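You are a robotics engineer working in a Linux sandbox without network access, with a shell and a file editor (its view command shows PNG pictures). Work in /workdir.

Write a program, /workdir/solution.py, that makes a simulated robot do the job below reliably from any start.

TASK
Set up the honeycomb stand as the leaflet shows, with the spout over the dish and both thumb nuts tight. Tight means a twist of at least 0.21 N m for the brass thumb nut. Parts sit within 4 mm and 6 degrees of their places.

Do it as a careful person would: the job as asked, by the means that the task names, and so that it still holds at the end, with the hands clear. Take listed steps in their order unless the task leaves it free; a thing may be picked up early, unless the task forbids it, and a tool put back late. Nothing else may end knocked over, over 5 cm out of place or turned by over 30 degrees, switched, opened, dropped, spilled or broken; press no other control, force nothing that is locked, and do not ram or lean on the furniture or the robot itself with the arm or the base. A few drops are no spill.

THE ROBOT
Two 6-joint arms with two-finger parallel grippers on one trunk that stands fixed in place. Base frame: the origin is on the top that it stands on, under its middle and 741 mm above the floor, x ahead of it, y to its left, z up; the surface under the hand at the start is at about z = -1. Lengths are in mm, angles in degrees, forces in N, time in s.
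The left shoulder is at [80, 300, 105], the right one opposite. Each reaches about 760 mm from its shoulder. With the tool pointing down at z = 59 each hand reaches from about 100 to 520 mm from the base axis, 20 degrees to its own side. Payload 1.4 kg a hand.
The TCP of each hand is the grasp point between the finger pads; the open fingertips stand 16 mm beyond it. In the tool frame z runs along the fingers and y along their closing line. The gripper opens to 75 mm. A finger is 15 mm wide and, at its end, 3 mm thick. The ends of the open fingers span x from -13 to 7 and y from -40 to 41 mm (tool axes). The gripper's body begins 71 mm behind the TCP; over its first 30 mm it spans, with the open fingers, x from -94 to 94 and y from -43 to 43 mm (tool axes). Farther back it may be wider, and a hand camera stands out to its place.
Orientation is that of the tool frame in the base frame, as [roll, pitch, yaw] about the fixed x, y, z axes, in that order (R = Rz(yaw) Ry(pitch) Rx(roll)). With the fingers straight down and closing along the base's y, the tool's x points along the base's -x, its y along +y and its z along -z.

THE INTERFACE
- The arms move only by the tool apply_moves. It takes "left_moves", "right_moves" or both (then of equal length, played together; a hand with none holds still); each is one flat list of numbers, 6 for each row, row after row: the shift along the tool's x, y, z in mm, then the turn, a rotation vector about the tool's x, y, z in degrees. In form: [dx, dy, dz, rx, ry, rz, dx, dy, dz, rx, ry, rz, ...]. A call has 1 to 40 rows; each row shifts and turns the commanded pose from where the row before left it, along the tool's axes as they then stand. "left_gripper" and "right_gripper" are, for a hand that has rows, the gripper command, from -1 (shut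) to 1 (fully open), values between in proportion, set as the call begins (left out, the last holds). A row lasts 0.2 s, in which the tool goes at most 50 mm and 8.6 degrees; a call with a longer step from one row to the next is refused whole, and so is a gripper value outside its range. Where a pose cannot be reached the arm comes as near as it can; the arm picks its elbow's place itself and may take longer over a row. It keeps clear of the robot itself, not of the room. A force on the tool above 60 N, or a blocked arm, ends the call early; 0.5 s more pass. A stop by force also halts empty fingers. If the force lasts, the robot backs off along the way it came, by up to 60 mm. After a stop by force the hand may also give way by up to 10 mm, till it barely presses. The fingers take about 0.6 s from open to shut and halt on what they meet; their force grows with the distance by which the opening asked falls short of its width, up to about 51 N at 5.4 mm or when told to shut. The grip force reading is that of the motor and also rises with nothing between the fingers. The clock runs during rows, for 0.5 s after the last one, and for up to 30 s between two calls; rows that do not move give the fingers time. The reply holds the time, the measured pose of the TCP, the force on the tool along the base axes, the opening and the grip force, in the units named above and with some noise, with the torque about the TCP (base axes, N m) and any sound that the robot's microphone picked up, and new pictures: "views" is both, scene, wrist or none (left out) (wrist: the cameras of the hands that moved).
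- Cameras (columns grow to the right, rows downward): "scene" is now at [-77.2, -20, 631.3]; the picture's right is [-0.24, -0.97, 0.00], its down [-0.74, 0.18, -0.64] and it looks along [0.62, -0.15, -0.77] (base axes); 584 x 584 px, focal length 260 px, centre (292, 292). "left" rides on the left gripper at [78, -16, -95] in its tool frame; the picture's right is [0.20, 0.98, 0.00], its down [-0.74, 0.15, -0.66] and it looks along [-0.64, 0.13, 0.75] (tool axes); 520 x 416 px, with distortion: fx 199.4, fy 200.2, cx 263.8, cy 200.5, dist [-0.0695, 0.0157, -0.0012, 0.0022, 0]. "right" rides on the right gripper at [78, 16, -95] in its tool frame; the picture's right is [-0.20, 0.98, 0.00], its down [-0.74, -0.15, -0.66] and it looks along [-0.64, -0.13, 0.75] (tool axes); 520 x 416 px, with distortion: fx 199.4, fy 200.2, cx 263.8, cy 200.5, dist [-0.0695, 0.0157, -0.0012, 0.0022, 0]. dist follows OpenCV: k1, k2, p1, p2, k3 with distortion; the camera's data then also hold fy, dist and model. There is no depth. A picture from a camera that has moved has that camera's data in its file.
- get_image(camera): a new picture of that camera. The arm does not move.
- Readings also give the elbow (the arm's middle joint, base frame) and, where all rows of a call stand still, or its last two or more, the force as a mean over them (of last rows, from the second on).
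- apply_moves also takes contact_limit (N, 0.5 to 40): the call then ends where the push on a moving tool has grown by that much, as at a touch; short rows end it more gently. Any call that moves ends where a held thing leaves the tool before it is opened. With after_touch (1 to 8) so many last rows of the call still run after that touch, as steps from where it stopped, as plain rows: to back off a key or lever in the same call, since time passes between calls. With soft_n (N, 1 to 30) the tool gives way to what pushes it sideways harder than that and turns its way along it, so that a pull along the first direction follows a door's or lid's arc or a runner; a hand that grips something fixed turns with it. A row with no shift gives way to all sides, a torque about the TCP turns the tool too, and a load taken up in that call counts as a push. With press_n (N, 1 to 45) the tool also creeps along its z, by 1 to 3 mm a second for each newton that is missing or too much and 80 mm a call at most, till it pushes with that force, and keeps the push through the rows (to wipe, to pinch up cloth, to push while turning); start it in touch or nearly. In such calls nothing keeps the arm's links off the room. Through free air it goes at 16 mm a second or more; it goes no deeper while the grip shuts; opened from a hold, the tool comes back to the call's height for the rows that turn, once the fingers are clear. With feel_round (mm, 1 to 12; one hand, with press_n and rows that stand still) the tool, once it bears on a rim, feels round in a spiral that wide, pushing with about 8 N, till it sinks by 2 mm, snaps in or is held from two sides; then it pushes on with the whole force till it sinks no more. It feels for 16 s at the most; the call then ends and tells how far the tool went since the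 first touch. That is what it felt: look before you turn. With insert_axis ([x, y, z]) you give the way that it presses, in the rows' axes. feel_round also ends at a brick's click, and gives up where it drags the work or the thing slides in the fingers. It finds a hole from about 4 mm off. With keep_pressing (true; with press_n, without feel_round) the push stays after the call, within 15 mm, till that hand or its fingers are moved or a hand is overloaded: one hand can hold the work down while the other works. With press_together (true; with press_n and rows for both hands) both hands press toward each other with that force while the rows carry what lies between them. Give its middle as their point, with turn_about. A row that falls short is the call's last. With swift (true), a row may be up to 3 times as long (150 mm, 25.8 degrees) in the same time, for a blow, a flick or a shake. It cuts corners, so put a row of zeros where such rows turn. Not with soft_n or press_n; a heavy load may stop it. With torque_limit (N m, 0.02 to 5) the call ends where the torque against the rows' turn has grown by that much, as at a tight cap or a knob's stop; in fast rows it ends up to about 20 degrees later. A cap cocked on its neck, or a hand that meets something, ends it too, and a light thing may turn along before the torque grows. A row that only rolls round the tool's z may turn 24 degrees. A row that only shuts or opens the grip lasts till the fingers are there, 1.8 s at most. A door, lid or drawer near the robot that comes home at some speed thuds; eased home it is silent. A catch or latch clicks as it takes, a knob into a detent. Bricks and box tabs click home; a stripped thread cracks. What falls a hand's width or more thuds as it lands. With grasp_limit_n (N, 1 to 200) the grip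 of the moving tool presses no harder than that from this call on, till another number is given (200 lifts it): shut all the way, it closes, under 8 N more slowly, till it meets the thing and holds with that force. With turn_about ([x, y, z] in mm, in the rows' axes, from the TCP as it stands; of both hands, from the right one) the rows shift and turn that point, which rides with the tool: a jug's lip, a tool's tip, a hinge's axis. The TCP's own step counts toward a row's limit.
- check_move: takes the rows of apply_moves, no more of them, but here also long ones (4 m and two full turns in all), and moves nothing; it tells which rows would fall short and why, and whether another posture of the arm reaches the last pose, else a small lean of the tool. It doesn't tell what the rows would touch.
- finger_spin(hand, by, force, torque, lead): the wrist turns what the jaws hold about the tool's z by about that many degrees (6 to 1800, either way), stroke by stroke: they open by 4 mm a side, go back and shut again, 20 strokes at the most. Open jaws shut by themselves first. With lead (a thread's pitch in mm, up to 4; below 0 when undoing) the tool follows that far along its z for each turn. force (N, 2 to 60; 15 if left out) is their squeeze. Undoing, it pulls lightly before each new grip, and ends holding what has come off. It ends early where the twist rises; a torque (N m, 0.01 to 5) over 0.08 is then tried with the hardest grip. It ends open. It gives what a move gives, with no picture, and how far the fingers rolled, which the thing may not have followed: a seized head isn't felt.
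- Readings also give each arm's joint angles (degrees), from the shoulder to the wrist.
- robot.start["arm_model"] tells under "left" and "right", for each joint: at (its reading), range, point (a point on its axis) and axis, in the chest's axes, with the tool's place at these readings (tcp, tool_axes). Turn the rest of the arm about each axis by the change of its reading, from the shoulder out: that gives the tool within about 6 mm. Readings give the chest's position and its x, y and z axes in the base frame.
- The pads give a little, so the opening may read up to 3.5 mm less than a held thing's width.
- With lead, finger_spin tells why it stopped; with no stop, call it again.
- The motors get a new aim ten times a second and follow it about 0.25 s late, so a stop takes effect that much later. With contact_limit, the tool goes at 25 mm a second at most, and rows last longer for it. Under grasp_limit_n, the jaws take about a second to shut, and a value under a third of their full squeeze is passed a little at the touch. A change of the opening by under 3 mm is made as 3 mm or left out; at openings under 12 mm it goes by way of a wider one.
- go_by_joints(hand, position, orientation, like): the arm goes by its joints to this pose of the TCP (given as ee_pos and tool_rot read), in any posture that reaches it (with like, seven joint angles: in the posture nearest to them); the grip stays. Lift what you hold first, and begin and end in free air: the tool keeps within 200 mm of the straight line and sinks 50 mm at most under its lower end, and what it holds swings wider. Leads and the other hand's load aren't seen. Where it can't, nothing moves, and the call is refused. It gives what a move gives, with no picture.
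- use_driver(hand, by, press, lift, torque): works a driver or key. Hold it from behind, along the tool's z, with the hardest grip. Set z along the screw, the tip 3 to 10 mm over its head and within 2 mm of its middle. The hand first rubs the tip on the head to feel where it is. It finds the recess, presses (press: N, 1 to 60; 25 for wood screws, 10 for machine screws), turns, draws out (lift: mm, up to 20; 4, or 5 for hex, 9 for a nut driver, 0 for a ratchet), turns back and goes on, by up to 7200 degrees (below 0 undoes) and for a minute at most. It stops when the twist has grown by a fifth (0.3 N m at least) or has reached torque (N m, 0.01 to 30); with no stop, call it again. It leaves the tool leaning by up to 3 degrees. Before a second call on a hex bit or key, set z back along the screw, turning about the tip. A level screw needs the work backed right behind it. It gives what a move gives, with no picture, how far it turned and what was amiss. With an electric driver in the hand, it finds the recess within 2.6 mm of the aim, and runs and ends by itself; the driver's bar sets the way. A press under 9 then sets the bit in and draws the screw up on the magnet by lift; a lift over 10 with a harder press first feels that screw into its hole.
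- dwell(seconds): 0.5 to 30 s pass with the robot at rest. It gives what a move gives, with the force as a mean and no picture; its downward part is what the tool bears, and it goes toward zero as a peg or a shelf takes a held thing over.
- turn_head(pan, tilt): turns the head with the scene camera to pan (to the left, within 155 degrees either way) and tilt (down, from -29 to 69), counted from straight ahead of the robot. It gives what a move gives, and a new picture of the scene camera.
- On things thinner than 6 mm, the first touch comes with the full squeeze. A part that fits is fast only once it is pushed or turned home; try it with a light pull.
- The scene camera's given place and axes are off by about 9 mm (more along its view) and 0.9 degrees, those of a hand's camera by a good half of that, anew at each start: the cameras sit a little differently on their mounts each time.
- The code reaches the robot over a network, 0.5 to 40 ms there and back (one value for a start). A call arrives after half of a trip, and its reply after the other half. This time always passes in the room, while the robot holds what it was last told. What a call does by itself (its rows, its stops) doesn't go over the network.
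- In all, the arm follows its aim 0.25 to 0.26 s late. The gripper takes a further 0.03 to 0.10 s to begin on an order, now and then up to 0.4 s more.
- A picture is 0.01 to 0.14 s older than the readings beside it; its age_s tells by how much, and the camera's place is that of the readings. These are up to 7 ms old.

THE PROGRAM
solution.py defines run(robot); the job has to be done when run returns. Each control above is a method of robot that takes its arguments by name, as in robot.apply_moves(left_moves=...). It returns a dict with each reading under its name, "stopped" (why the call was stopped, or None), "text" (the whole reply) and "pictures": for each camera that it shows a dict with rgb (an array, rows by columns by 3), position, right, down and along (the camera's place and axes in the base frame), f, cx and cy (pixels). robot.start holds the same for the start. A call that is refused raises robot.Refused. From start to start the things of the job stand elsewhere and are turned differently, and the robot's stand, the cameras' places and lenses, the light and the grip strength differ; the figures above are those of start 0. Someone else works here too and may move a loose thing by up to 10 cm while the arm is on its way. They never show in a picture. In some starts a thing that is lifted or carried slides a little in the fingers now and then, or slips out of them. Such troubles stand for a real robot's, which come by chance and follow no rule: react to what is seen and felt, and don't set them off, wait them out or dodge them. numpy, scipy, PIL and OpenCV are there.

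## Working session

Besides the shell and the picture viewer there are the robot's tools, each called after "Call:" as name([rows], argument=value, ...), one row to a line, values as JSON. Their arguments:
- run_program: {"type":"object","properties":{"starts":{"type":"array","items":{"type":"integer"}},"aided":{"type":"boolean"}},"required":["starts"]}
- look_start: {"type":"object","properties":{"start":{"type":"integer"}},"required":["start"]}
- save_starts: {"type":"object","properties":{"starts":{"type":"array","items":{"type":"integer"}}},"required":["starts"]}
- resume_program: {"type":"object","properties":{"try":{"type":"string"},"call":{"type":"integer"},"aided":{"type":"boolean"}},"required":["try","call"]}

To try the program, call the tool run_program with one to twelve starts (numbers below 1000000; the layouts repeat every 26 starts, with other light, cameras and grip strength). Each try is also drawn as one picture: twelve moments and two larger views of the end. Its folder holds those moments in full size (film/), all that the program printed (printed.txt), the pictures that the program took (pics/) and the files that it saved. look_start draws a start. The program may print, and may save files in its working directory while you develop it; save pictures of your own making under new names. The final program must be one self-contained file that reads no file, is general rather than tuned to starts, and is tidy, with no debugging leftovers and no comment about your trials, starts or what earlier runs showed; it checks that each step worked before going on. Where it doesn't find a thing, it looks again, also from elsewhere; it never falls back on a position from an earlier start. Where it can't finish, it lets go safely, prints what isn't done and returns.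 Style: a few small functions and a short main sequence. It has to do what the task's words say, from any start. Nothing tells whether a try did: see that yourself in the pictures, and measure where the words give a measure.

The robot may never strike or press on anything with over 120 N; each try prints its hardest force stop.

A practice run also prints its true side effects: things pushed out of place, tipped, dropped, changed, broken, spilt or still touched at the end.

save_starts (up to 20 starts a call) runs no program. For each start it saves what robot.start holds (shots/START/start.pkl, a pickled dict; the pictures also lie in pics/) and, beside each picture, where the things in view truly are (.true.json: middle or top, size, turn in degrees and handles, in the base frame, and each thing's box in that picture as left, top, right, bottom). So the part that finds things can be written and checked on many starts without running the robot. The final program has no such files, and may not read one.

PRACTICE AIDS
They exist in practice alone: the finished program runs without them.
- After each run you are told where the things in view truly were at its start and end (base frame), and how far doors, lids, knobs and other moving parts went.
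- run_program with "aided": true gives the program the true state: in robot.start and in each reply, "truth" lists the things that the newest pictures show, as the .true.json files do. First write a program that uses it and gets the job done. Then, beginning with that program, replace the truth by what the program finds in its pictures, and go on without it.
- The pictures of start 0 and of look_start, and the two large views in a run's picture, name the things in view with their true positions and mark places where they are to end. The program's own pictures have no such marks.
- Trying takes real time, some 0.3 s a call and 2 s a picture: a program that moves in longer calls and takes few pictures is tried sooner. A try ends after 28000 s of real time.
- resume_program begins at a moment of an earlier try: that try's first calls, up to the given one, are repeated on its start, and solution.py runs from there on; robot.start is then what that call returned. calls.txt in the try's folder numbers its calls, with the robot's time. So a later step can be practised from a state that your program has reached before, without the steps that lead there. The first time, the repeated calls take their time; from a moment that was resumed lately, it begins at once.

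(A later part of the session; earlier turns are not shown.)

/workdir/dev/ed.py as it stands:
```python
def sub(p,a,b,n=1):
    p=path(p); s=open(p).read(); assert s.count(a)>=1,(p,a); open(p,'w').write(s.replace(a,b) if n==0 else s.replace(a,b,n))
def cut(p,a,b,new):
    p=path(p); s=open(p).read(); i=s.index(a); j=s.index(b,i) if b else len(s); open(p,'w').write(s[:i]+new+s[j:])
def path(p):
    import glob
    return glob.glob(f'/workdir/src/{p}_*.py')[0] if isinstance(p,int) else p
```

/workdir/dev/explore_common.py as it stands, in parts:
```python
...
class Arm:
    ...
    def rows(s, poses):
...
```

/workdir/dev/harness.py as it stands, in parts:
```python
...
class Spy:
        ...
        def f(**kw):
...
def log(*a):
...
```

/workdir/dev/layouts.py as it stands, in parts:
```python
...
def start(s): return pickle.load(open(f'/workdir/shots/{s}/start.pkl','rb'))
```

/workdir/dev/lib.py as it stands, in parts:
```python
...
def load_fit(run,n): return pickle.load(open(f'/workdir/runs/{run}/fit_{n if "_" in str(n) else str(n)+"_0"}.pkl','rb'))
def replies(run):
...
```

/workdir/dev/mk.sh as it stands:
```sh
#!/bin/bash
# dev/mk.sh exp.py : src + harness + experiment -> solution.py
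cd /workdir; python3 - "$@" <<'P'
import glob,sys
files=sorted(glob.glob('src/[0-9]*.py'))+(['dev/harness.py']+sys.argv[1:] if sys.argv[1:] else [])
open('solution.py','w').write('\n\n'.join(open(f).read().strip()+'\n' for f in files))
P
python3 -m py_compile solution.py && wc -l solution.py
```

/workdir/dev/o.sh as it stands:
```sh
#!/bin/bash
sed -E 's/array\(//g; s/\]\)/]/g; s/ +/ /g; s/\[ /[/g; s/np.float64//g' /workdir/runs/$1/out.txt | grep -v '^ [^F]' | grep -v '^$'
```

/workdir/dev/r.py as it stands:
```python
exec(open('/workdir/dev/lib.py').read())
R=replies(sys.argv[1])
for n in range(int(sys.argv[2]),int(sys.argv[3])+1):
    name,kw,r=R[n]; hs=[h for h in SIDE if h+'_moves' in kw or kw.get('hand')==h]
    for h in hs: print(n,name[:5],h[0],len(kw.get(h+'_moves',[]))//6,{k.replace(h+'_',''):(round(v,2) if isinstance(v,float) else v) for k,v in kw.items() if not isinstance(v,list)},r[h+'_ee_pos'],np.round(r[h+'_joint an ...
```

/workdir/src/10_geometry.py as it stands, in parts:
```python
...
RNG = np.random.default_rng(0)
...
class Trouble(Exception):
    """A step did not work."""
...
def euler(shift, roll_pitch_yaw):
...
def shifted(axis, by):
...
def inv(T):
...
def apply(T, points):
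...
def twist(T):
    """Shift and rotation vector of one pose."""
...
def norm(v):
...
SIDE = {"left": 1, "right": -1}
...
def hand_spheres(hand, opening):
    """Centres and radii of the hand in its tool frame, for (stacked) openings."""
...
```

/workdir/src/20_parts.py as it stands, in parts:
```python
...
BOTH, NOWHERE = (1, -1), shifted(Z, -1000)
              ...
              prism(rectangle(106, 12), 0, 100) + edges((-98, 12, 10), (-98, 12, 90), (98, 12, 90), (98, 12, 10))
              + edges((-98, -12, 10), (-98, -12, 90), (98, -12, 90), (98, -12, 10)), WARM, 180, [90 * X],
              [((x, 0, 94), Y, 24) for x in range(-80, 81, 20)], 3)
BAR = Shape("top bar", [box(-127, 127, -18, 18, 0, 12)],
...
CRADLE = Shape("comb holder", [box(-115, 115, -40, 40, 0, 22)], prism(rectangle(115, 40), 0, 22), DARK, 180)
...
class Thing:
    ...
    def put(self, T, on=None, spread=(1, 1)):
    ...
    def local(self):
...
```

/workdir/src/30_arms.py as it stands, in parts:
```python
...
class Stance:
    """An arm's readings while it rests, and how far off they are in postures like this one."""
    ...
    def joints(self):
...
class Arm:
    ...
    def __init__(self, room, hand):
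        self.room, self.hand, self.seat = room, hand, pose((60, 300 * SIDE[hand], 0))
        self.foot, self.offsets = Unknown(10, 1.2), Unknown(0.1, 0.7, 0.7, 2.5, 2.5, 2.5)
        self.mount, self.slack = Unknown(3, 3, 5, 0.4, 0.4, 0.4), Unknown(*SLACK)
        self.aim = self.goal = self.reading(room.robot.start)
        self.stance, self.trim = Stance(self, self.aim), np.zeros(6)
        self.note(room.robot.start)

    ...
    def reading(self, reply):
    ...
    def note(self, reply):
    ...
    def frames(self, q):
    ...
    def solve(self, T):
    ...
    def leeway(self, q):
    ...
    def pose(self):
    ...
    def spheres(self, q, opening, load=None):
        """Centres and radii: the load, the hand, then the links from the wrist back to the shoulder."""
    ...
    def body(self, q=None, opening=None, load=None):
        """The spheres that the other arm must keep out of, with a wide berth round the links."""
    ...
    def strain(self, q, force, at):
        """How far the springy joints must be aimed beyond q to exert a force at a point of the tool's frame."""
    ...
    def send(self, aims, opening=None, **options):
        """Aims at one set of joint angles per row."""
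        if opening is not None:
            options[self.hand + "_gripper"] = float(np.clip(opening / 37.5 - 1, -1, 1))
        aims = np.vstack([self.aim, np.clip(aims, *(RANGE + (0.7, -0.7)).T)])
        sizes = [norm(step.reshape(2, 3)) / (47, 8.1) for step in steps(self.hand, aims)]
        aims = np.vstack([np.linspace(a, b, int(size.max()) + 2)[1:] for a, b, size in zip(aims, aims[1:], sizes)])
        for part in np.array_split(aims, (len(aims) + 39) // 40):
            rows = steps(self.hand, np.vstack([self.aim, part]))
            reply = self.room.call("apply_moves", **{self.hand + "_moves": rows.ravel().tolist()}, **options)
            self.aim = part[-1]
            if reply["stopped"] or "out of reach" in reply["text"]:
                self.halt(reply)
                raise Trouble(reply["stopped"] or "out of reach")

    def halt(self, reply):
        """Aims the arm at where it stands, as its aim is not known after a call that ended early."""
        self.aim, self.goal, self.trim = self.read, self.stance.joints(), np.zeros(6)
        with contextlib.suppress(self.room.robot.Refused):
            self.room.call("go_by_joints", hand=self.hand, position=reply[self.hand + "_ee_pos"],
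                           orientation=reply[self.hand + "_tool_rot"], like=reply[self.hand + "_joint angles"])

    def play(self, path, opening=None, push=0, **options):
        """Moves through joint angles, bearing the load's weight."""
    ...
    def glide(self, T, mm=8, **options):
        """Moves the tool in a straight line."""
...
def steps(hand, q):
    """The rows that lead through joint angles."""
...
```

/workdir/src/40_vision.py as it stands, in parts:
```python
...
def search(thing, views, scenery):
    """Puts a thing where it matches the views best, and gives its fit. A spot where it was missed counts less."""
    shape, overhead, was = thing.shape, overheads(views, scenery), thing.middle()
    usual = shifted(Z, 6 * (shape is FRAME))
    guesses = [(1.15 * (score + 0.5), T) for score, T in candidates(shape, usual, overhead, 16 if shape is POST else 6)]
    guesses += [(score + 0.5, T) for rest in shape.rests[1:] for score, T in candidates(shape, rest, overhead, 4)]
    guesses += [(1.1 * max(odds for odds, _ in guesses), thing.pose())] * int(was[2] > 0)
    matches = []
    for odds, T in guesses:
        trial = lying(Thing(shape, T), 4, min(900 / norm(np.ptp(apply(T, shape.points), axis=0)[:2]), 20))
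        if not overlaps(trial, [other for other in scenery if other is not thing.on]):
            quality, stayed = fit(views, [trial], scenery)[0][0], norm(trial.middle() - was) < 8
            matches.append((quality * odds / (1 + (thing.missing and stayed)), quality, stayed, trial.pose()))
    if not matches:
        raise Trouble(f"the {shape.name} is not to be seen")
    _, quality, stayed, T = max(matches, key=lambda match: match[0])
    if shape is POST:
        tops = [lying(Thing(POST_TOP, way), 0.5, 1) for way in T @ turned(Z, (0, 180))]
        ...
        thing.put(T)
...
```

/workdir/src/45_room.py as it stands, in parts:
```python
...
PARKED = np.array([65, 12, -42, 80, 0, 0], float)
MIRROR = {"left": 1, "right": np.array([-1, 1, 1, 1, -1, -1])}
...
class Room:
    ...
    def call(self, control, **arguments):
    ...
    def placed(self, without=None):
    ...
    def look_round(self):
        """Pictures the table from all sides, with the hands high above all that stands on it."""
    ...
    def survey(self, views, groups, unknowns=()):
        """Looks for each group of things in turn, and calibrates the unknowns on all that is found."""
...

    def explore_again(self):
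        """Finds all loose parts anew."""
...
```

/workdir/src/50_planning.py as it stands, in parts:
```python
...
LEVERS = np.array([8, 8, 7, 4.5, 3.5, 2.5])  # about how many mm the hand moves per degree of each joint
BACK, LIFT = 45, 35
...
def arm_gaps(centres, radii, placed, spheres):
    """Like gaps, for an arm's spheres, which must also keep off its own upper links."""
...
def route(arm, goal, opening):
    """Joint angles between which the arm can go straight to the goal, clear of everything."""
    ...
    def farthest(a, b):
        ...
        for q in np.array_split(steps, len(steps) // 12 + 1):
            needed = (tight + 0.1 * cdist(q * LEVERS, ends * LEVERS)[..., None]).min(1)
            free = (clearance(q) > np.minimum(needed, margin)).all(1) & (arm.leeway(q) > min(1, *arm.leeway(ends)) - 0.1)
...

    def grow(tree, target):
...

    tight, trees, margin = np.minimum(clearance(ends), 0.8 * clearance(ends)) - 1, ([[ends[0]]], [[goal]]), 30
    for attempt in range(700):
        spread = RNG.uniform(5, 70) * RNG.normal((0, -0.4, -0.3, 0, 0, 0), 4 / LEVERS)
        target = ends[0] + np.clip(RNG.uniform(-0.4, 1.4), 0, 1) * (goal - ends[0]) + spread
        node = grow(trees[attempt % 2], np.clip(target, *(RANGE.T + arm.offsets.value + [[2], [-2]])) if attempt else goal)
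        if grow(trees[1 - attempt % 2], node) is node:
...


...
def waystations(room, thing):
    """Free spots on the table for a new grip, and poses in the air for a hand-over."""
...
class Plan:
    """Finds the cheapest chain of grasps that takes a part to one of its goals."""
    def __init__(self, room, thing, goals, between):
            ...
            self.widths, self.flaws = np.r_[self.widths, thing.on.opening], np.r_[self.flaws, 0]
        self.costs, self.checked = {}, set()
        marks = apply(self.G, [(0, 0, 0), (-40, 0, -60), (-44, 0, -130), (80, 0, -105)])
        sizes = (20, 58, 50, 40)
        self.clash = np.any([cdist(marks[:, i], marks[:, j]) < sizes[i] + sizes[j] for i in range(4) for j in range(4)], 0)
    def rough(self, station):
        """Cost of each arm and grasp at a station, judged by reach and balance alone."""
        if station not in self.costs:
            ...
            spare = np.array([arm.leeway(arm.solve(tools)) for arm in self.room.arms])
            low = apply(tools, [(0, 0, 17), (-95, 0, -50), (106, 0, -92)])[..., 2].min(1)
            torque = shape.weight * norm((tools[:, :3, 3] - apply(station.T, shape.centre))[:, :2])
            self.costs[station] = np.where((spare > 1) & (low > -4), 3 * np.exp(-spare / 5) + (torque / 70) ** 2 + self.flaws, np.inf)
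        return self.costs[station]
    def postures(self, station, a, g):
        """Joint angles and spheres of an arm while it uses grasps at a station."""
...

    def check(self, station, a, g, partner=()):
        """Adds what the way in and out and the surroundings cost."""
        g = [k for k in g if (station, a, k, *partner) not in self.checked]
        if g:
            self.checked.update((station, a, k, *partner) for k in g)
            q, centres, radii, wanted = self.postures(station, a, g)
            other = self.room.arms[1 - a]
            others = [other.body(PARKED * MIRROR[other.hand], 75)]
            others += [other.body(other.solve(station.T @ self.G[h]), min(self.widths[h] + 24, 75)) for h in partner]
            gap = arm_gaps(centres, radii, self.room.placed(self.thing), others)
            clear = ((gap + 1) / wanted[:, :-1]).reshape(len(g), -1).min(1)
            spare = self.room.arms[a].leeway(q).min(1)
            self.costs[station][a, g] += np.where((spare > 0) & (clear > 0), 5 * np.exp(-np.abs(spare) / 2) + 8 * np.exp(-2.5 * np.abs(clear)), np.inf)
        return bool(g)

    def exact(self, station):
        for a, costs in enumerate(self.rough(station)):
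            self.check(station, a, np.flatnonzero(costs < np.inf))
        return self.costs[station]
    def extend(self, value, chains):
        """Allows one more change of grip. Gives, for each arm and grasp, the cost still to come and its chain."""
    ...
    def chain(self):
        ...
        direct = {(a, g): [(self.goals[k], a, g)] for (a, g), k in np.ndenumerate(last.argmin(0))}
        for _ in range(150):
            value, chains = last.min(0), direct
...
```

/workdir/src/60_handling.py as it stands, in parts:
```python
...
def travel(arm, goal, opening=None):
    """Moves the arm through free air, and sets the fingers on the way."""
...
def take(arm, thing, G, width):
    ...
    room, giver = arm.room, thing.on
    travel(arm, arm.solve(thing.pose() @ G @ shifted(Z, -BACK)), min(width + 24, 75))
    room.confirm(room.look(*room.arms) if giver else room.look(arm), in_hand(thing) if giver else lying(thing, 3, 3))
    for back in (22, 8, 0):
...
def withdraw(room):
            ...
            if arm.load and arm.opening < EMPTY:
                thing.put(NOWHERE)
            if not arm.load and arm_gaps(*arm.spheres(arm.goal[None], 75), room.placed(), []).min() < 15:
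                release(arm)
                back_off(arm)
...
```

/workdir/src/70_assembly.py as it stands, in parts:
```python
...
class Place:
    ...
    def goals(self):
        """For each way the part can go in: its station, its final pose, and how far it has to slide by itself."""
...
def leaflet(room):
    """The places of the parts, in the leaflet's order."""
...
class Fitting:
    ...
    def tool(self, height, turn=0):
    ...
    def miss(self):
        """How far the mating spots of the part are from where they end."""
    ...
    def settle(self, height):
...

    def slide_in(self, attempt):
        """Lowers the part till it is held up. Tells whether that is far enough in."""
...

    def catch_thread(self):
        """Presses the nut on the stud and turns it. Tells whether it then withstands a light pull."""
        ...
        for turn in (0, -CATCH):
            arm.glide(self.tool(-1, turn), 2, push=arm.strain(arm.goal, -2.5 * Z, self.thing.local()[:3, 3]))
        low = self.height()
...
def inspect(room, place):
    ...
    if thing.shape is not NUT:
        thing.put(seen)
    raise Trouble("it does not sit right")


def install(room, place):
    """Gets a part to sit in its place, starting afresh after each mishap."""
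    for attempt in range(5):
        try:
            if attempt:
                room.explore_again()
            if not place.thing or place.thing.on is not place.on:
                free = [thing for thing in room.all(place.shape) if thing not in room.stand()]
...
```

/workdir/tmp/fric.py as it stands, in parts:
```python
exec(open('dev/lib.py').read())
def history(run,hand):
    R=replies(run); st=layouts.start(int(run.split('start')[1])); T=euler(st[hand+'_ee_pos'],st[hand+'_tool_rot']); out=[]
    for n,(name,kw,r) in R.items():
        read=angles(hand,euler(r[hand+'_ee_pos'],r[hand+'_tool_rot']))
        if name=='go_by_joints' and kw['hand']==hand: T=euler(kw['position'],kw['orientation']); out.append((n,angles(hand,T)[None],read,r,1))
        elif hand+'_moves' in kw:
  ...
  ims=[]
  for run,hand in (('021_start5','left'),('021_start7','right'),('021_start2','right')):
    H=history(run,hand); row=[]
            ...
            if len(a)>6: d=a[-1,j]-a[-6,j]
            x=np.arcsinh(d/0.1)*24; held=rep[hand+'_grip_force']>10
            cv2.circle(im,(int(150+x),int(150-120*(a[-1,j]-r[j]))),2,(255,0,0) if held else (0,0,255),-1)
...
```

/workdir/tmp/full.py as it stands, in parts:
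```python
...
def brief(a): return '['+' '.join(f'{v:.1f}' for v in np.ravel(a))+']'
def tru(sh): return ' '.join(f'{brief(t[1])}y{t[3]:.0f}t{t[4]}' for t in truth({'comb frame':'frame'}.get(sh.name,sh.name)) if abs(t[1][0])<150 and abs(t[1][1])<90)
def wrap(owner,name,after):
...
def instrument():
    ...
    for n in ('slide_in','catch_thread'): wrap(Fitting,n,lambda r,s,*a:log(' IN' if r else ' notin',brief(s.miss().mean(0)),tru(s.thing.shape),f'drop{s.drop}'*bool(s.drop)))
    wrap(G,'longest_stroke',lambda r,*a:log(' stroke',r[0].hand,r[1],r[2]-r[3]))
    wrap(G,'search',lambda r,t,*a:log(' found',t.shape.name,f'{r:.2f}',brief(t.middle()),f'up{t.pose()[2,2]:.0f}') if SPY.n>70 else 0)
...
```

```bash
cd /workdir && cat > tmp/t.py <<'E'
exec(open('dev/lib.py').read())
def hist(run,hand,f,g=lambda T:T,e=lambda T:T):
    R=replies(run); st=layouts.start(int(run.split('start')[1])); T=euler(st[hand+'_ee_pos'],st[hand+'_tool_rot']); out=[]
    for n,(name,kw,r) in R.items():
        M=euler(r[hand+'_ee_pos'],r[hand+'_tool_rot'])
        if name=='go_by_joints' and kw['hand']==hand: T=euler(kw['position'],kw['orientation'])
        elif hand+'_moves' in kw:
            for row in f(np.reshape(kw[hand+'_moves'],(-1,6))): T=g(T@pose(row[:3],row[3:]))
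            T=e(T)
            if 'views' in kw and r[hand+'_grip_force']<5: out.append(np.r_[(M-T)[:3,3],twist(M@inv(T))[3:]])
    return np.array(out)
rp=lambda k:lambda T:euler(T[:3,3].round(k),Rotation.from_matrix(T[:3,:3]).as_euler('xyz',True).round(k))
for run,hand in (('021_start5','left'),('021_start7','right'),('021_start7','left')):
  for name,a in (('none',(lambda x:x,)),('.1',(lambda x:x.round(1),)),('.01',(lambda x:x.round(2),)),('pose.1',(lambda x:x,rp(1))),('end.1',(lambda x:x,lambda T:T,rp(1)))):
    o=hist(run,hand,*a); print(run,name,np.sqrt((o**2).mean(0)),o[-11:].mean(0))
E
python3 tmp/t.py
```

```text
021_start5 none [1.52 1.59 1.64 0.27 0.37 0.24] [ 1.44  2.16  1.26  0.14 -0.25 -0.22]
021_start5 .1 [6.59 5.05 9.57 1.6  1.15 1.3 ] [ -5.98   5.98 -11.56  -2.36  -1.51   2.32]
021_start5 .01 [1.43 1.72 1.72 0.26 0.48 0.21] [ 1.43  2.39  1.55  0.09 -0.47 -0.06]
021_start5 pose.1 [3.97 2.17 4.16 0.66 1.12 0.7 ] [ 1.76  1.65 -3.89 -0.82 -1.55 -0.01]
021_start5 end.1 [1.25 1.81 3.1  0.27 0.42 0.26] [ 0.4   2.36  4.43  0.11 -0.35  0.14]
021_start7 none [2.52 1.28 1.58 0.29 0.33 0.2 ] [ 2.89  1.27 -0.7   0.06  0.27 -0.07]
021_start7 .1 [ 7.8   2.68 11.07  1.93  0.55  0.67] [-13.81  -1.08 -11.05   2.94  -0.15   0.8 ]
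021_start7 .01 [2.89 1.38 1.53 0.29 0.27 0.2 ] [ 3.49  1.57 -0.53 -0.01  0.04 -0.06]
021_start7 pose.1 [3.1  3.29 6.66 1.69 0.51 0.51] [ 0.74 -2.45 -0.89  3.    0.34 -0.62]
021_start7 end.1 [2.16 1.79 2.3  0.48 0.45 0.59] [ 0.7  -0.47 -1.01  0.53  0.55 -0.78]
021_start7 none [1.37 0.99 1.41 0.34 0.19 0.25] [ 1.8  -0.4   1.23 -0.22 -0.11 -0.3 ]
021_start7 .1 [2.67 6.   5.31 1.18 1.49 0.59] [-1.75  9.8  -4.4  -1.06 -2.94  0.36]
021_start7 .01 [0.92 1.01 1.2  0.3  0.18 0.21] [ 0.83 -0.22  0.64 -0.02 -0.03  0.06]
021_start7 pose.1 [4.34 3.93 2.08 0.44 0.58 1.18] [ 1.2   3.75 -0.41 -0.08 -0.89  2.26]
021_start7 end.1 [1.77 1.35 1.59 0.33 0.26 0.46] [ 1.78  0.35  0.95 -0.18  0.29  0.61]
```

```bash
cd /workdir && python3 - <<'E'
exec(open('dev/ed.py').read())
# exact tracking of the commanded pose
sub(30,"""        self.aim = self.goal = self.reading(room.robot.start)
""","""        self.aim = self.goal = self.reading(room.robot.start)
        self.command = frames(hand, self.aim)[6]
""")
sub(30,"""            rows = steps(self.hand, np.vstack([self.aim, part]))
            reply = self.room.call("apply_moves", **{self.hand + "_moves": rows.ravel().tolist()}, **options)
            self.aim = part[-1]
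""","""            rows, command = [], self.command
            for T in frames(self.hand, part)[:, 6]:
                rows += twist(inv(command) @ T).round(2).tolist()
                command = command @ pose(rows[-6:-3], rows[-3:])
            reply = self.room.call("apply_moves", **{self.hand + "_moves": rows}, **options)
            self.aim, self.command = part[-1], command
""")
sub(30,"""        self.aim, self.goal, self.trim = self.read, self.stance.joints(), np.zeros(6)
""","""        self.aim, self.command = self.read, frames(self.hand, self.read)[6]
        self.goal, self.trim = self.stance.joints(), np.zeros(6)
""")
sub(40,"if other is not thing.on])","if other is not thing.on and other.shape is not CRADLE])")
sub(20,"WARM, 180, [90 * X],\n              [((x, 0, 94)","WARM, 180, [0 * X, 90 * X],\n              [((x, 0, 94)")
cut(45,"    def explore_again","",'''    def find_missing(self):
        missing = [thing for thing in self.things if thing.missing]
        if missing:
            self.survey(self.look_round(), [missing])
''')
sub(70,"""            if attempt:
                room.explore_again()
""","""            room.find_missing()
""")
sub(70,"for attempt in range(5):\n        try:","for _ in range(7):\n        try:")
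sub(60,"                thing.put(NOWHERE)\n","                thing.put(NOWHERE)\n                thing.missing = True\n")
sub(70,"        thing.put(seen)\n","        thing.put(seen)\n    thing.missing = quality <= 0.5\n")
# planner
sub(50,"""        self.costs, self.checked = {}, set()
""","""        self.costs, self.checked = {}, set()
        self.hands = [hand_spheres(hand, np.minimum(self.widths + 24, 75)) for hand in SIDE]
""")
sub(50,"""            low = apply(tools, [(0, 0, 17), (-95, 0, -50), (106, 0, -92)])[..., 2].min(1)
""","""            low = tools[:, 2, 3] + [((centres @ tools[:, 2, :3, None])[..., 0] - radii).min(1) for centres, radii in self.hands]
""")
sub(50,"(low > -4)","(low > -0.5)")
sub(50,"judged by reach and balance alone","judged by reach, height and balance alone")
cut(50,"        for _ in range(150):","",'''        best, total = None, np.inf
        for patience in np.linspace(1.5, 20, 200):
            value, chains = last.min(0), direct
            for changes in (1, 2, 3):
                if (first + value).min() > first.min() + last.min() + 4 * changes:
                    value, chains = self.extend(value, chains)
            a, g = np.unravel_index((first + value).argmin(), value.shape)
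            cost, chain = (first + value)[a, g], [(start, a, g)] + chains[a, g]
            if total <= cost + patience:
                break
            for (_, a, g), (station, b, h) in zip(chain, chain[1:-1]):
                cost += self.check(station, a, [g], (h,) * (station.kind == "air"))
                cost += self.check(station, b, [h], (g,) * (station.kind == "air"))
            if cost < total:
                best, total = chain, cost
        self.total = total
        if not best:
            raise Trouble("no way to grasp it and bring it there")
        return [(station, self.room.arms[a], self.G[g], self.widths[g]) for station, a, g in best]
''')
cut(50,"    def check(","    def exact",'''    def check(self, station, a, g, partner=()):
        """Adds what the way in and out and the surroundings cost, and gives the sum of that."""
        g = [k for k in g if (station, a, k, *partner) not in self.checked]
        if not g:
            return 0
        self.checked.update((station, a, k, *partner) for k in g)
        q, centres, radii, wanted = self.postures(station, a, g)
        other = self.room.arms[1 - a]
        others = [other.body(PARKED * MIRROR[other.hand], 75)]
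        others += [other.body(other.solve(station.T @ self.G[h]), min(self.widths[h] + 24, 75)) for h in partner]
        gap = arm_gaps(centres, radii, self.room.placed(self.thing), others)
        clear = ((gap + 1) / wanted[:, :-1]).reshape(len(g), -1).min(1)
        spare = self.room.arms[a].leeway(q).min(1)
        extra = np.where((spare > 0) & (clear > 0), 5 * np.exp(-np.abs(spare) / 2) + 8 * np.exp(-2.5 * np.abs(clear)), np.inf)
        self.costs[station][a, g] += extra
        return extra.sum()

''')
cut(70,"    def slide_in","    def catch_thread",'''    def bear_down(self, force):
        return self.arm.strain(self.arm.goal, -force * Z, apply(self.thing.local(), self.thing.shape.centre))

    def wiggle(self):
        """Presses on the part and turns it to and fro. Tells whether it sank."""
        height, angle = self.height(), 250 / norm(np.ptp(self.place.marks, axis=0))
        turns = angle * np.array([0, 0.6, 0, -0.6, 0, 1, 0, -1, 0, 0.4, -0.4, 0])
        self.arm.play(self.arm.solve(self.tool(height - 1, turns)), push=self.bear_down(5))
        return self.height() < height - 3

    def slide_in(self, attempt):
        """Lowers the part till it is held up. Tells whether that is far enough in."""
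        depth = self.place.depth
        self.settle(depth + 4)
        for height in np.linspace(depth - 8, self.drop - 4, int((depth - self.drop) / 20) + 2):
            self.arm.glide(self.tool(height), 3.5)
            if self.height() > max(height, self.drop) + 3.5 and not self.wiggle():
                break
        return self.height() < min(self.drop + min(depth / 2, 12 + 8 * attempt), depth - 3.5)

''')
sub(70,"push=arm.strain(arm.goal, -2.5 * Z, self.thing.local()[:3, 3])","push=self.bear_down(2.5)")
sub('tmp/full.py',"    wrap(G,'longest_stroke'","    wrap(Fitting,'wiggle',lambda r,s:log(' wiggle',r,brief(s.miss().mean(0)),tru(s.thing.shape)))\n    wrap(G,'longest_stroke'")
E
(python3 tmp/plan.py 4 11 21 24 18 9 > tmp/o1.txt 2>&1 & ); python3 dev/r.py 021_start7 148 152;  python3 - <<'E'
exec(open('/workdir/dev/lib.py').read())
room,views,things,tr,res=load_fit('021_start7',148); t=things[0]; arm=t.on
place=[p for p in leaflet(room)][2]; goals=place.goals()
class Fake:
    Refused=KeyError
for seed in range(6):
    ch=Plan(room,t,list(goals),waystations(room,t)).chain(); st=ch[1][0]; out=[(c[0].kind,c[1].hand) for c in ch]
    R=replies('021_start7'); 
    for a in room.arms: a.note(R[148][2]); a.goal=a.stance.joints()
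    arm.other.goal=PARKED*MIRROR[arm.other.hand]; arm.other.stance=Stance(arm.other,arm.other.goal)
    for a,q,o in ((arm,arm.solve(st.T@ch[0][2]),22),(ch[1][1],ch[1][1].solve(st.T@ch[1][2]@shifted(Z,-BACK)),ch[1][3]+24)):
        t0=time.time()
        try: w=route(a,q,o); out.append(len(w))
        except Trouble: out.append(('FAIL',a.goal.round(),q.round(),a.leeway(q)))
        out.append(round(time.time()-t0,1)); a.goal=q; a.stance=Stance(a,q-a.offsets.value)
    print(out)
E
sleep 100; cat tmp/o1.txt
```

```text
148 apply l 1 {'views': 'wrist'} [385.0, 331.2, 128.0] [-36, 17, 0, 113, 65, 31, 79] F [-0.4, -0.6, -1.4] w 21.6 50.9  
149 apply l 21 {} [405.4, 161.7, 192.1] [-2, 13, 0, 92, 66, 44, 70] F [-2.1, 0.6, -0.8] w 21.6 51.2  
150 apply l 21 {} [250.2, -92.5, 353.3] [48, 12, 0, 59, 61, 58, 61] F [1.1, -0.5, 0.0] w 21.6 51.3  
151 apply l 32 {} [164.4, 89.5, 112.8] [18, -11, 0, 147, 51, 30, 88] F [1.1, -0.1, -1.0] w 21.3 51.1  
152 apply l 1 {'views': 'wrist'} [164.4, 89.4, 112.8] [18, -11, 0, 147, 51, 30, 88] F [0.1, 0.1, 0.1] w 21.3 51.0  
[('start', 'left'), ('air', 'right'), ('air', 'left'), ('goal', 'left'), 3, 0.1, 2, 0.0]
[('start', 'left'), ('air', 'right'), ('goal', 'right'), 3, 0.1, ('FAIL', array([-65.,  12., -42.,  80.,  -0.,  -0.]), array([ 12.,  -3.,  39., -57.,  70., -82.]), np.float64(10.609397652193977)), 2.2]
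[('start', 'left'), ('air', 'right'), ('goal', 'right'), 3, 0.1, ('FAIL', array([-65.,  12., -42.,  80.,  -0.,  -0.]), array([ 25.,  -3.,  32., -14.,  48., -10.]), np.float64(33.28168507117352)), 2.3]
[('start', 'left'), ('air', 'right'), ('goal', 'right'), 3, 0.1, ('FAIL', array([-65.,  12., -42.,  80.,  -0.,  -0.]), array([ 32.,  -3.,  21., -18.,  34., -62.]), np.float64(44.77212662742173)), 2.0]
[('start', 'left'), ('air', 'right'), ('goal', 'right'), 3, 0.1, ('FAIL', array([-65.,  12., -42.,  80.,  -0.,  -0.]), array([ 30., -24.,  50., -25.,  61., -54.]), np.float64(19.78903045823025)), 2.0]
[('start', 'left'), ('air', 'right'), ('goal', 'right'), 3, 0.0, ('FAIL', array([-65.,  12., -42.,  80.,  -0.,  -0.]), array([ 33.,  20.,  15., -18.,  53., -12.]), np.float64(28.063447574974354)), 2.2]
4 dish L c0 | post L^R c10 | post L c0 | tter R^L c11 | rame L c2 x0 |  bar L c3 |  nut L c1 l122 |  nut L_R c13 r122
11 dish R c0 | post L c0 | post L^R c6 | tter R c7 | rame L_R c12 x-20 |  bar R c4 |  nut R_R c7 r125 |  nut R c2 l125
21 dish R c0 | post R^L c10 | post L c2 | tter R c2 | rame R c2 x20 |  bar R c4 |  nut L c2 r112 |  nut R_R c7 l125
24 dish L c0 | post L c1 | post L c0 | tter R_L c8 | rame FAIL |  bar R c5 |  nut L_L c13 l90 |  nut R c1 l125
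18 dish L c0 | post L c0 | post L c0 | tter R_L c8 | rame L c2 x0 |  bar R_L c9 |  nut L c1 l120 |  nut R c2 r125
9 dish L c0 | post R c0 | post L c0 | tter R^L c9 | rame R_R c28 x20 |  bar R^L c7 |  nut R c1 r125 |  nut L c1 l125
```

```bash
cd /workdir && cat > tmp/t.py <<'E'
exec(open('/workdir/dev/lib.py').read())
room,views,things,tr,res=load_fit('021_start7',148); t=things[0]; arm=t.on
place=[p for p in leaflet(room)][2]; goals=place.goals()
for seed in range(3):
    ch=Plan(room,t,list(goals),waystations(room,t)).chain(); st=ch[1][0]; b=ch[1][1]
    arm.stance=Stance(arm,arm.solve(st.T@ch[0][2])-arm.offsets.value)
    for back in (0,30,45,60,80):
        q=b.solve(st.T@ch[1][2]@shifted(Z,-back)); c,r=b.spheres(q[None],ch[1][3]+24)
        print(back,b.leeway(q).round(),[(lambda g:(g.min().round(),g.argmin()))(arm_gaps(c,r,room.placed(),o)) for o in ([],[arm.body()],[arm.body(load=t)])])
    print(len(r))
E
python3 tmp/t.py | sed 's/np.float64//g; s/np.int64//g'
```

```text
0 16.0 [((50.0), (87)), ((24.0), (0)), ((4.0), (1))]
30 13.0 [((50.0), (87)), ((25.0), (24)), ((6.0), (0))]
45 8.0 [((50.0), (87)), ((30.0), (24)), ((9.0), (0))]
60 -0.0 [((50.0), (87)), ((39.0), (24)), ((20.0), (0))]
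80 -14.0 [((50.0), (87)), ((50.0), (87)), ((35.0), (0))]
98
0 21.0 [((50.0), (87)), ((8.0), (0)), ((-4.0), (0))]
30 18.0 [((50.0), (87)), ((28.0), (0)), ((-3.0), (21))]
45 16.0 [((50.0), (87)), ((38.0), (0)), ((-3.0), (21))]
60 14.0 [((50.0), (87)), ((48.0), (0)), ((2.0), (22))]
80 11.0 [((50.0), (87)), ((50.0), (87)), ((19.0), (0))]
98
0 45.0 [((37.0), (82)), ((8.0), (0)), ((-0.0), (0))]
30 40.0 [((35.0), (82)), ((27.0), (0)), ((1.0), (21))]
45 38.0 [((36.0), (82)), ((36.0), (82)), ((1.0), (21))]
60 36.0 [((41.0), (82)), ((41.0), (82)), ((5.0), (22))]
80 34.0 [((50.0), (87)), ((50.0), (87)), ((21.0), (0))]
98
```

```bash
cd /workdir && python3 - <<'E'
exec(open('dev/ed.py').read())
sub(50,"needed = (tight + 0.1 * cdist(q * LEVERS, ends * LEVERS)[..., None]).min(1)","needed = (tight + (margin / 80) ** 2 * cdist(q * LEVERS, ends * LEVERS)[..., None]).min(1)")
sub(50,"""        node = grow(""","""        if attempt % 6 in (1, 2):
            target = arm.solve(shifted(Z, RNG.uniform(0, 10) ** 2) @ arm.frames(ends[attempt % 2])[6] @ shifted(Z, -RNG.uniform(0, 11) ** 2))
        node = grow(""")
sub(50,"for attempt in range(700):","for attempt in range(1200):")
E
cat > tmp/t.py <<'E'
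exec(open('/workdir/dev/lib.py').read())
room,views,things,tr,res=load_fit('021_start7',148); t=things[0]; arm=t.on
place=[p for p in leaflet(room)][2]; goals=place.goals(); R=replies('021_start7')
for seed in range(8):
    ch=Plan(room,t,list(goals),waystations(room,t)).chain(); st=ch[1][0]; out=[(c[0].kind,c[1].hand) for c in ch]
    for a in room.arms: a.note(R[148][2]); a.goal=a.stance.joints()
    arm.other.goal=PARKED*MIRROR[arm.other.hand]; arm.other.stance=Stance(arm.other,arm.other.goal)
    for a,q,o in ((arm,arm.solve(st.T@ch[0][2]),22),(ch[1][1],ch[1][1].solve(st.T@ch[1][2]@shifted(Z,-BACK)),ch[1][3]+24)):
        t0=time.time()
        try: w=route(a,q,o); out.append(len(w))
        except Trouble: out.append(('FAIL',a.goal.round(),q.round(),a.leeway(q)))
        out.append(round(time.time()-t0,1)); a.goal=q; a.stance=Stance(a,q-a.offsets.value)
    print(out)
E
python3 tmp/t.py
```

```text
[('start', 'left'), ('air', 'right'), ('air', 'left'), ('goal', 'left'), 3, 0.1, 2, 0.0]
[('start', 'left'), ('air', 'right'), ('goal', 'right'), 4, 0.1, 4, 1.4]
[('start', 'left'), ('air', 'right'), ('goal', 'right'), 2, 0.0, 3, 0.7]
[('start', 'left'), ('air', 'right'), ('goal', 'right'), 4, 0.1, ('FAIL', array([-65.,  12., -42.,  80.,  -0.,  -0.]), array([ 74., -16.,  86., -90.,  -4., -82.]), np.float64(-0.6978455221298958)), 3.9]
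[('start', 'left'), ('air', 'right'), ('goal', 'right'), 2, 0.0, 4, 1.4]
[('start', 'left'), ('air', 'right'), ('goal', 'right'), 3, 0.1, 3, 2.7]
[('start', 'left'), ('air', 'right'), ('goal', 'right'), 2, 0.0, 4, 0.7]
[('start', 'left'), ('air', 'right'), ('goal', 'right'), 2, 0.0, 3, 1.6]
```

```bash
cd /workdir && python3 - <<'E'
exec(open('dev/ed.py').read())
sub(60,"""    travel(arm, arm.solve(thing.pose() @ G @ shifted(Z, -BACK)), min(width + 24, 75))
""","""    backs = arm.solve(thing.pose() @ G @ shifted(Z, np.linspace(-BACK, -BACK / 2, 6)))
    travel(arm, backs[np.minimum(arm.leeway(backs), 2).argmax()], min(width + 24, 75))
""")
E
cat > dev/s.sh <<'E'
#!/bin/bash
# summary of a batch
for d in /workdir/runs/$1_start*; do r=$(basename $d); echo "== $r $(grep -c notin $d/out.txt) notin, $(grep -c 'wiggle True' $d/out.txt)/$(grep -c wiggle $d/out.txt) wiggles"; /workdir/dev/o.sh $r | grep -E 'PRINT|FINAL|Error|TEXT [^s]|found' | sed -E 's/ [0-9]+r\]/]/; s/approached as far as the arm can: row [0-9]+//; s/; the commanded pose is now the measured one//; s/\.0\b//g' | cut -c1-${2:-250}; done
E
chmod +x dev/s.sh; dev/mk.sh tmp/full.py
```

```text
1613 solution.py
```

Call:
run_program(starts=[0,4,7,8,12,15,17,22], aided=true)

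```text
start 0: the program ran to its end; ended at 1682 s after 651 calls; force stops 0; side effects: none; picture: runs/023_start0/film.png
truly, at the start (base frame, mm): honeycomb stand base middle [355.0, -46.0, 16.0], turned -95.0 degrees; grooved post middle [194.0, -52.0, 103.0], turned 42.0 degrees; grooved post middle [498.0, 86.0, 103.0], turned 177.0 degrees; honey dish middle [206.0, -301.0, 16.0], turned 80.0 degrees; honey gutter middle [231.0, -492.0, 10.0], turned -60.0 degrees; honeycomb frame middle [435.0, 262.0, 55.0], turned -93.0 degrees; top bar middle [492.0, -390.0, 5.0], turned 136.0 degrees; brass thumb nut middle [502.0, -17.0, 7.0], turned 103.0 degrees; brass thumb nut middle [113.0, -100.0, 7.0], turned -180.0 degrees; comb holder middle [435.0, 262.0, 10.0], turned -93.0 degrees; post holder middle [272.0, 238.0, 13.0], turned -85.0 degrees; honeycomb stand leaflet middle [641.0, -6.0, 131.0], turned -84.0 degrees
truly, at the end (base frame, mm): honeycomb stand base middle [355.0, -47.0, 16.0], turned -95.0 degrees; grooved post middle [374.0, -159.0, 112.0], turned 84.0 degrees; grooved post middle [394.0, 60.0, 112.0], turned -96.0 degrees; honey dish middle [313.0, -43.0, 43.0], turned 57.0 degrees; honey gutter middle [362.0, -47.0, 84.0], turned -95.0 degrees; honeycomb frame middle [383.0, -50.0, 145.0], turned 85.0 degrees; top bar middle [384.0, -48.0, 203.0], turned -95.0 degrees; brass thumb nut middle [373.0, -163.0, 217.0], turned -4.0 degrees; brass thumb nut middle [394.0, 64.0, 217.0], turned -120.0 degrees

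start 4: the program ran to its end; ended at 388 s after 134 calls; force stops 0; side effects: none; picture: runs/023_start4/film.png
truly, at the start (base frame, mm): honeycomb stand base middle [310.0, 244.0, 12.0], turned 169.0 degrees; grooved post middle [142.0, 604.0, 100.0], turned -105.0 degrees; grooved post middle [105.0, 482.0, 100.0], turned -16.0 degrees; honey dish middle [39.0, 106.0, 13.0], turned -122.0 degrees; honey gutter middle [508.0, -142.0, 6.0], turned 71.0 degrees; honeycomb frame middle [435.0, 516.0, 51.0], turned -83.0 degrees; top bar middle [246.0, -117.0, 1.0], turned 50.0 degrees; brass thumb nut middle [200.0, 65.0, 3.0], turned -47.0 degrees; brass thumb nut middle [338.0, 51.0, 3.0], turned -172.0 degrees; honeycomb stand leaflet middle [605.0, 253.0, 128.0], turned -95.0 degrees; comb holder middle [435.0, 516.0, 6.0], turned -83.0 degrees; post holder middle [282.0, 512.0, 9.0], turned -93.0 degrees
truly, at the end (base frame, mm): honeycomb stand base middle [310.0, 244.0, 12.0], turned 169.0 degrees; grooved post middle [142.0, 604.0, 100.0], turned -105.0 degrees; grooved post middle [105.0, 482.0, 100.0], turned -16.0 degrees; honey dish middle [39.0, 106.0, 13.0], turned -122.0 degrees; honey gutter middle [508.0, -142.0, 6.0], turned 71.0 degrees; honeycomb frame middle [435.0, 516.0, 51.0], turned -83.0 degrees; top bar middle [246.0, -117.0, 1.0], turned 50.0 degrees; brass thumb nut middle [200.0, 65.0, 3.0], turned -47.0 degrees; brass thumb nut middle [338.0, 51.0, 3.0], turned -172.0 degrees; post holder middle [282.0, 512.0, 9.0], turned -93.0 degrees; comb holder middle [435.0, 516.0, 6.0], turned -83.0 degrees

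start 7: the program ran to its end; ended at 1761 s after 675 calls; force stops 0; side effects: none; picture: runs/023_start7/film.png
truly, at the start (base frame, mm): honeycomb stand base middle [320.0, 96.0, 8.0], turned -96.0 degrees; grooved post middle [381.0, 329.0, 96.0], turned 29.0 degrees; grooved post middle [176.0, 181.0, 96.0], turned 136.0 degrees; honey dish middle [232.0, -162.0, 8.0], turned 71.0 degrees; honey gutter middle [491.0, -327.0, 2.0], turned -85.0 degrees; honeycomb frame middle [471.0, 409.0, 47.0], turned -97.0 degrees; top bar middle [328.0, -202.0, -3.0], turned 72.0 degrees; brass thumb nut middle [483.0, 83.0, -1.0], turned 39.0 degrees; brass thumb nut middle [446.0, -174.0, -1.0], turned -166.0 degrees; post holder middle [317.0, 373.0, 5.0], turned 85.0 degrees; comb holder middle [471.0, 409.0, 2.0], turned -97.0 degrees; honeycomb stand leaflet middle [632.0, 60.0, 124.0], turned -94.0 degrees
truly, at the end (base frame, mm): honeycomb stand base middle [320.0, 96.0, 8.0], turned -96.0 degrees; grooved post middle [360.0, 203.0, 105.0], turned -96.0 degrees; grooved post middle [339.0, -16.0, 105.0], turned 83.0 degrees; honey dish middle [279.0, 100.0, 35.0], turned 118.0 degrees; honey gutter middle [328.0, 95.0, 77.0], turned -95.0 degrees; honeycomb frame middle [350.0, 93.0, 138.0], turned -95.0 degrees; top bar middle [349.0, 93.0, 196.0], turned 85.0 degrees; brass thumb nut middle [338.0, -20.0, 210.0], turned 78.0 degrees; brass thumb nut middle [360.0, 206.0, 210.0], turned -165.0 degrees; post holder middle [317.0, 373.0, 5.0], turned 85.0 degrees

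start 8: the program ran to its end; ended at 477 s after 184 calls; force stops 0; side effects: none; picture: runs/023_start8/film.png
truly, at the start (base frame, mm): honeycomb stand base middle [294.0, 35.0, 8.0], turned 10.0 degrees; grooved post middle [193.0, 445.0, 95.0], turned 124.0 degrees; grooved post middle [468.0, 310.0, 95.0], turned -170.0 degrees; honey dish middle [212.0, -231.0, 8.0], turned 88.0 degrees; honey gutter middle [425.0, -267.0, 2.0], turned -95.0 degrees; honeycomb frame middle [355.0, 269.0, 47.0], turned -75.0 degrees; top bar middle [317.0, -207.0, -3.0], turned -81.0 degrees; brass thumb nut middle [170.0, -144.0, -1.0], turned -77.0 degrees; brass thumb nut middle [527.0, -344.0, -1.0], turned 111.0 degrees; comb holder middle [355.0, 269.0, 2.0], turned -75.0 degrees; post holder middle [224.0, 317.0, 5.0], turned -85.0 degrees; honeycomb stand leaflet middle [584.0, 38.0, 124.0], turned -86.0 degrees
truly, at the end (base frame, mm): honeycomb stand base middle [293.0, 35.0, 8.0], turned 10.0 degrees; grooved post middle [193.0, 445.0, 95.0], turned 124.0 degrees; grooved post middle [397.0, 82.0, 104.0], turned -170.0 degrees; honey dish middle [301.0, -6.0, 35.0], turned 60.0 degrees; honey gutter middle [425.0, -267.0, 2.0], turned -95.0 degrees; honeycomb frame middle [355.0, 269.0, 47.0], turned -75.0 degrees; top bar middle [325.0, -207.0, -3.0], turned -79.0 degrees; brass thumb nut middle [170.0, -144.0, -1.0], turned -77.0 degrees; brass thumb nut middle [527.0, -344.0, -1.0], turned 111.0 degrees

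start 12: the program ran to its end; ended at 1673 s after 661 calls; force stops 0; side effects: none; picture: runs/023_start12/film.png
truly, at the start (base frame, mm): honeycomb stand base middle [324.0, -63.0, 9.0], turned -10.0 degrees; grooved post middle [544.0, 190.0, 96.0], turned 53.0 degrees; grooved post middle [157.0, 148.0, 96.0], turned -3.0 degrees; honey gutter middle [663.0, -477.0, 3.0], turned -36.0 degrees; honeycomb frame middle [440.0, 223.0, 48.0], turned -83.0 degrees; top bar middle [305.0, -376.0, -2.0], turned -105.0 degrees; brass thumb nut middle [413.0, -321.0, 0.0], turned 136.0 degrees; brass thumb nut middle [488.0, -259.0, 0.0], turned -79.0 degrees; comb holder middle [440.0, 223.0, 3.0], turned -83.0 degrees; post holder middle [312.0, 178.0, 6.0], turned -86.0 degrees; honeycomb stand leaflet middle [636.0, -139.0, 124.0], turned -79.0 degrees
truly, at the end (base frame, mm): honeycomb stand base middle [324.0, -63.0, 9.0], turned -10.0 degrees; grooved post middle [437.0, -53.0, 105.0], turned 169.0 degrees; grooved post middle [221.0, -16.0, 105.0], turned -11.0 degrees; honey dish middle [317.0, -104.0, 36.0], turned 102.0 degrees; honey gutter middle [326.0, -55.0, 78.0], turned -9.0 degrees; honeycomb frame middle [328.0, -34.0, 139.0], turned -9.0 degrees; top bar middle [328.0, -33.0, 197.0], turned 170.0 degrees; brass thumb nut middle [217.0, -15.0, 211.0], turned 112.0 degrees; brass thumb nut middle [441.0, -54.0, 211.0], turned -115.0 degrees

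start 15: the program ran to its end; ended at 1385 s after 516 calls; force stops 0; side effects: none; picture: runs/023_start15/film.png
truly, at the start (base frame, mm): honeycomb stand base middle [233.0, -57.0, 14.0], turned -127.0 degrees; grooved post middle [215.0, 170.0, 102.0], turned 169.0 degrees; grooved post middle [374.0, 347.0, 102.0], turned -164.0 degrees; honey dish middle [175.0, -425.0, 14.0], turned -116.0 degrees; honey gutter middle [531.0, -444.0, 8.0], turned -169.0 degrees; honeycomb frame middle [481.0, 225.0, 53.0], turned -89.0 degrees; top bar middle [324.0, -383.0, 3.0], turned -72.0 degrees; brass thumb nut middle [218.0, -274.0, 5.0], turned -77.0 degrees; brass thumb nut middle [414.0, -183.0, 5.0], turned 66.0 degrees; post holder middle [333.0, 210.0, 11.0], turned -95.0 degrees; comb holder middle [481.0, 225.0, 8.0], turned -89.0 degrees; honeycomb stand leaflet middle [645.0, -17.0, 130.0], turned -91.0 degrees
truly, at the end (base frame, mm): honeycomb stand base middle [233.0, -57.0, 14.0], turned -127.0 degrees; grooved post middle [190.0, -162.0, 111.0], turned 53.0 degrees; grooved post middle [322.0, 13.0, 111.0], turned -128.0 degrees; honey dish middle [199.0, -32.0, 41.0], turned 15.0 degrees; honey gutter middle [239.0, -62.0, 83.0], turned -127.0 degrees; honeycomb frame middle [256.0, -75.0, 144.0], turned -127.0 degrees; top bar middle [256.0, -74.0, 202.0], turned 53.0 degrees; brass thumb nut middle [188.0, -165.0, 216.0], turned -108.0 degrees; brass thumb nut middle [325.0, 16.0, 216.0], turned 36.0 degrees

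start 17: the program ran to its end; ended at 1357 s after 536 calls; force stops 0; side effects: none; picture: runs/023_start17/film.png
truly, at the start (base frame, mm): honeycomb stand base middle [227.0, 42.0, 14.0], turned 134.0 degrees; grooved post middle [433.0, 29.0, 102.0], turned 119.0 degrees; grooved post middle [346.0, 354.0, 102.0], turned -2.0 degrees; honey dish middle [242.0, -186.0, 15.0], turned 14.0 degrees; honey gutter middle [531.0, -333.0, 8.0], turned -85.0 degrees; honeycomb frame middle [458.0, 295.0, 53.0], turned -85.0 degrees; top bar middle [347.0, -314.0, 3.0], turned -91.0 degrees; brass thumb nut middle [487.0, -57.0, 5.0], turned -97.0 degrees; brass thumb nut middle [488.0, -123.0, 5.0], turned 127.0 degrees; comb holder middle [458.0, 295.0, 8.0], turned -85.0 degrees; post holder middle [275.0, 306.0, 37.0], turned -84.0 degrees; honeycomb stand leaflet middle [648.0, 51.0, 130.0], turned -83.0 degrees
truly, at the end (base frame, mm): honeycomb stand base middle [227.0, 42.0, 14.0], turned 134.0 degrees; grooved post middle [129.0, 100.0, 111.0], turned -47.0 degrees; grooved post middle [284.0, -57.0, 111.0], turned 133.0 degrees; honey gutter middle [221.0, 37.0, 83.0], turned 135.0 degrees; honeycomb frame middle [207.0, 22.0, 144.0], turned -45.0 degrees; top bar middle [206.0, 23.0, 202.0], turned -45.0 degrees; brass thumb nut middle [126.0, 103.0, 216.0], turned -108.0 degrees; brass thumb nut middle [286.0, -60.0, 216.0], turned 80.0 degrees; post holder middle [275.0, 306.0, 37.0], turned -84.0 degrees

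start 22: the program ran to its end; ended at 1903 s after 724 calls; force stops 0; side effects: none; picture: runs/023_start22/film.png
truly, at the start (base frame, mm): honeycomb stand base middle [388.0, 107.0, 11.0], turned -102.0 degrees; grooved post middle [425.0, 591.0, 99.0], turned 129.0 degrees; grooved post middle [536.0, 212.0, 99.0], turned 63.0 degrees; honey dish middle [258.0, -275.0, 11.0], turned -114.0 degrees; honey gutter middle [458.0, -225.0, 5.0], turned -124.0 degrees; honeycomb frame middle [533.0, 428.0, 50.0], turned -96.0 degrees; top bar middle [152.0, 83.0, 0.0], turned -86.0 degrees; brass thumb nut middle [520.0, 22.0, 2.0], turned -169.0 degrees; brass thumb nut middle [223.0, -101.0, 2.0], turned 51.0 degrees; post holder middle [358.0, 442.0, 8.0], turned 85.0 degrees; comb holder middle [533.0, 428.0, 5.0], turned -96.0 degrees; honeycomb stand leaflet middle [675.0, 124.0, 127.0], turned -95.0 degrees
truly, at the end (base frame, mm): honeycomb stand base middle [388.0, 107.0, 11.0], turned -102.0 degrees; grooved post middle [440.0, 216.0, 108.0], turned -102.0 degrees; grooved post middle [397.0, -13.0, 109.0], turned 78.0 degrees; honey dish middle [348.0, 115.0, 38.0], turned -112.0 degrees; honey gutter middle [400.0, 101.0, 66.0], turned -103.0 degrees; honeycomb frame middle [416.0, 108.0, 133.0], turned 77.0 degrees; top bar middle [422.0, 115.0, 201.0], turned -101.0 degrees; brass thumb nut middle [448.0, 206.0, 214.0], turned -160.0 degrees; brass thumb nut middle [445.0, 232.0, 219.0], turned -21.0 degrees; post holder middle [358.0, 442.0, 8.0], turned 85.0 degrees
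```

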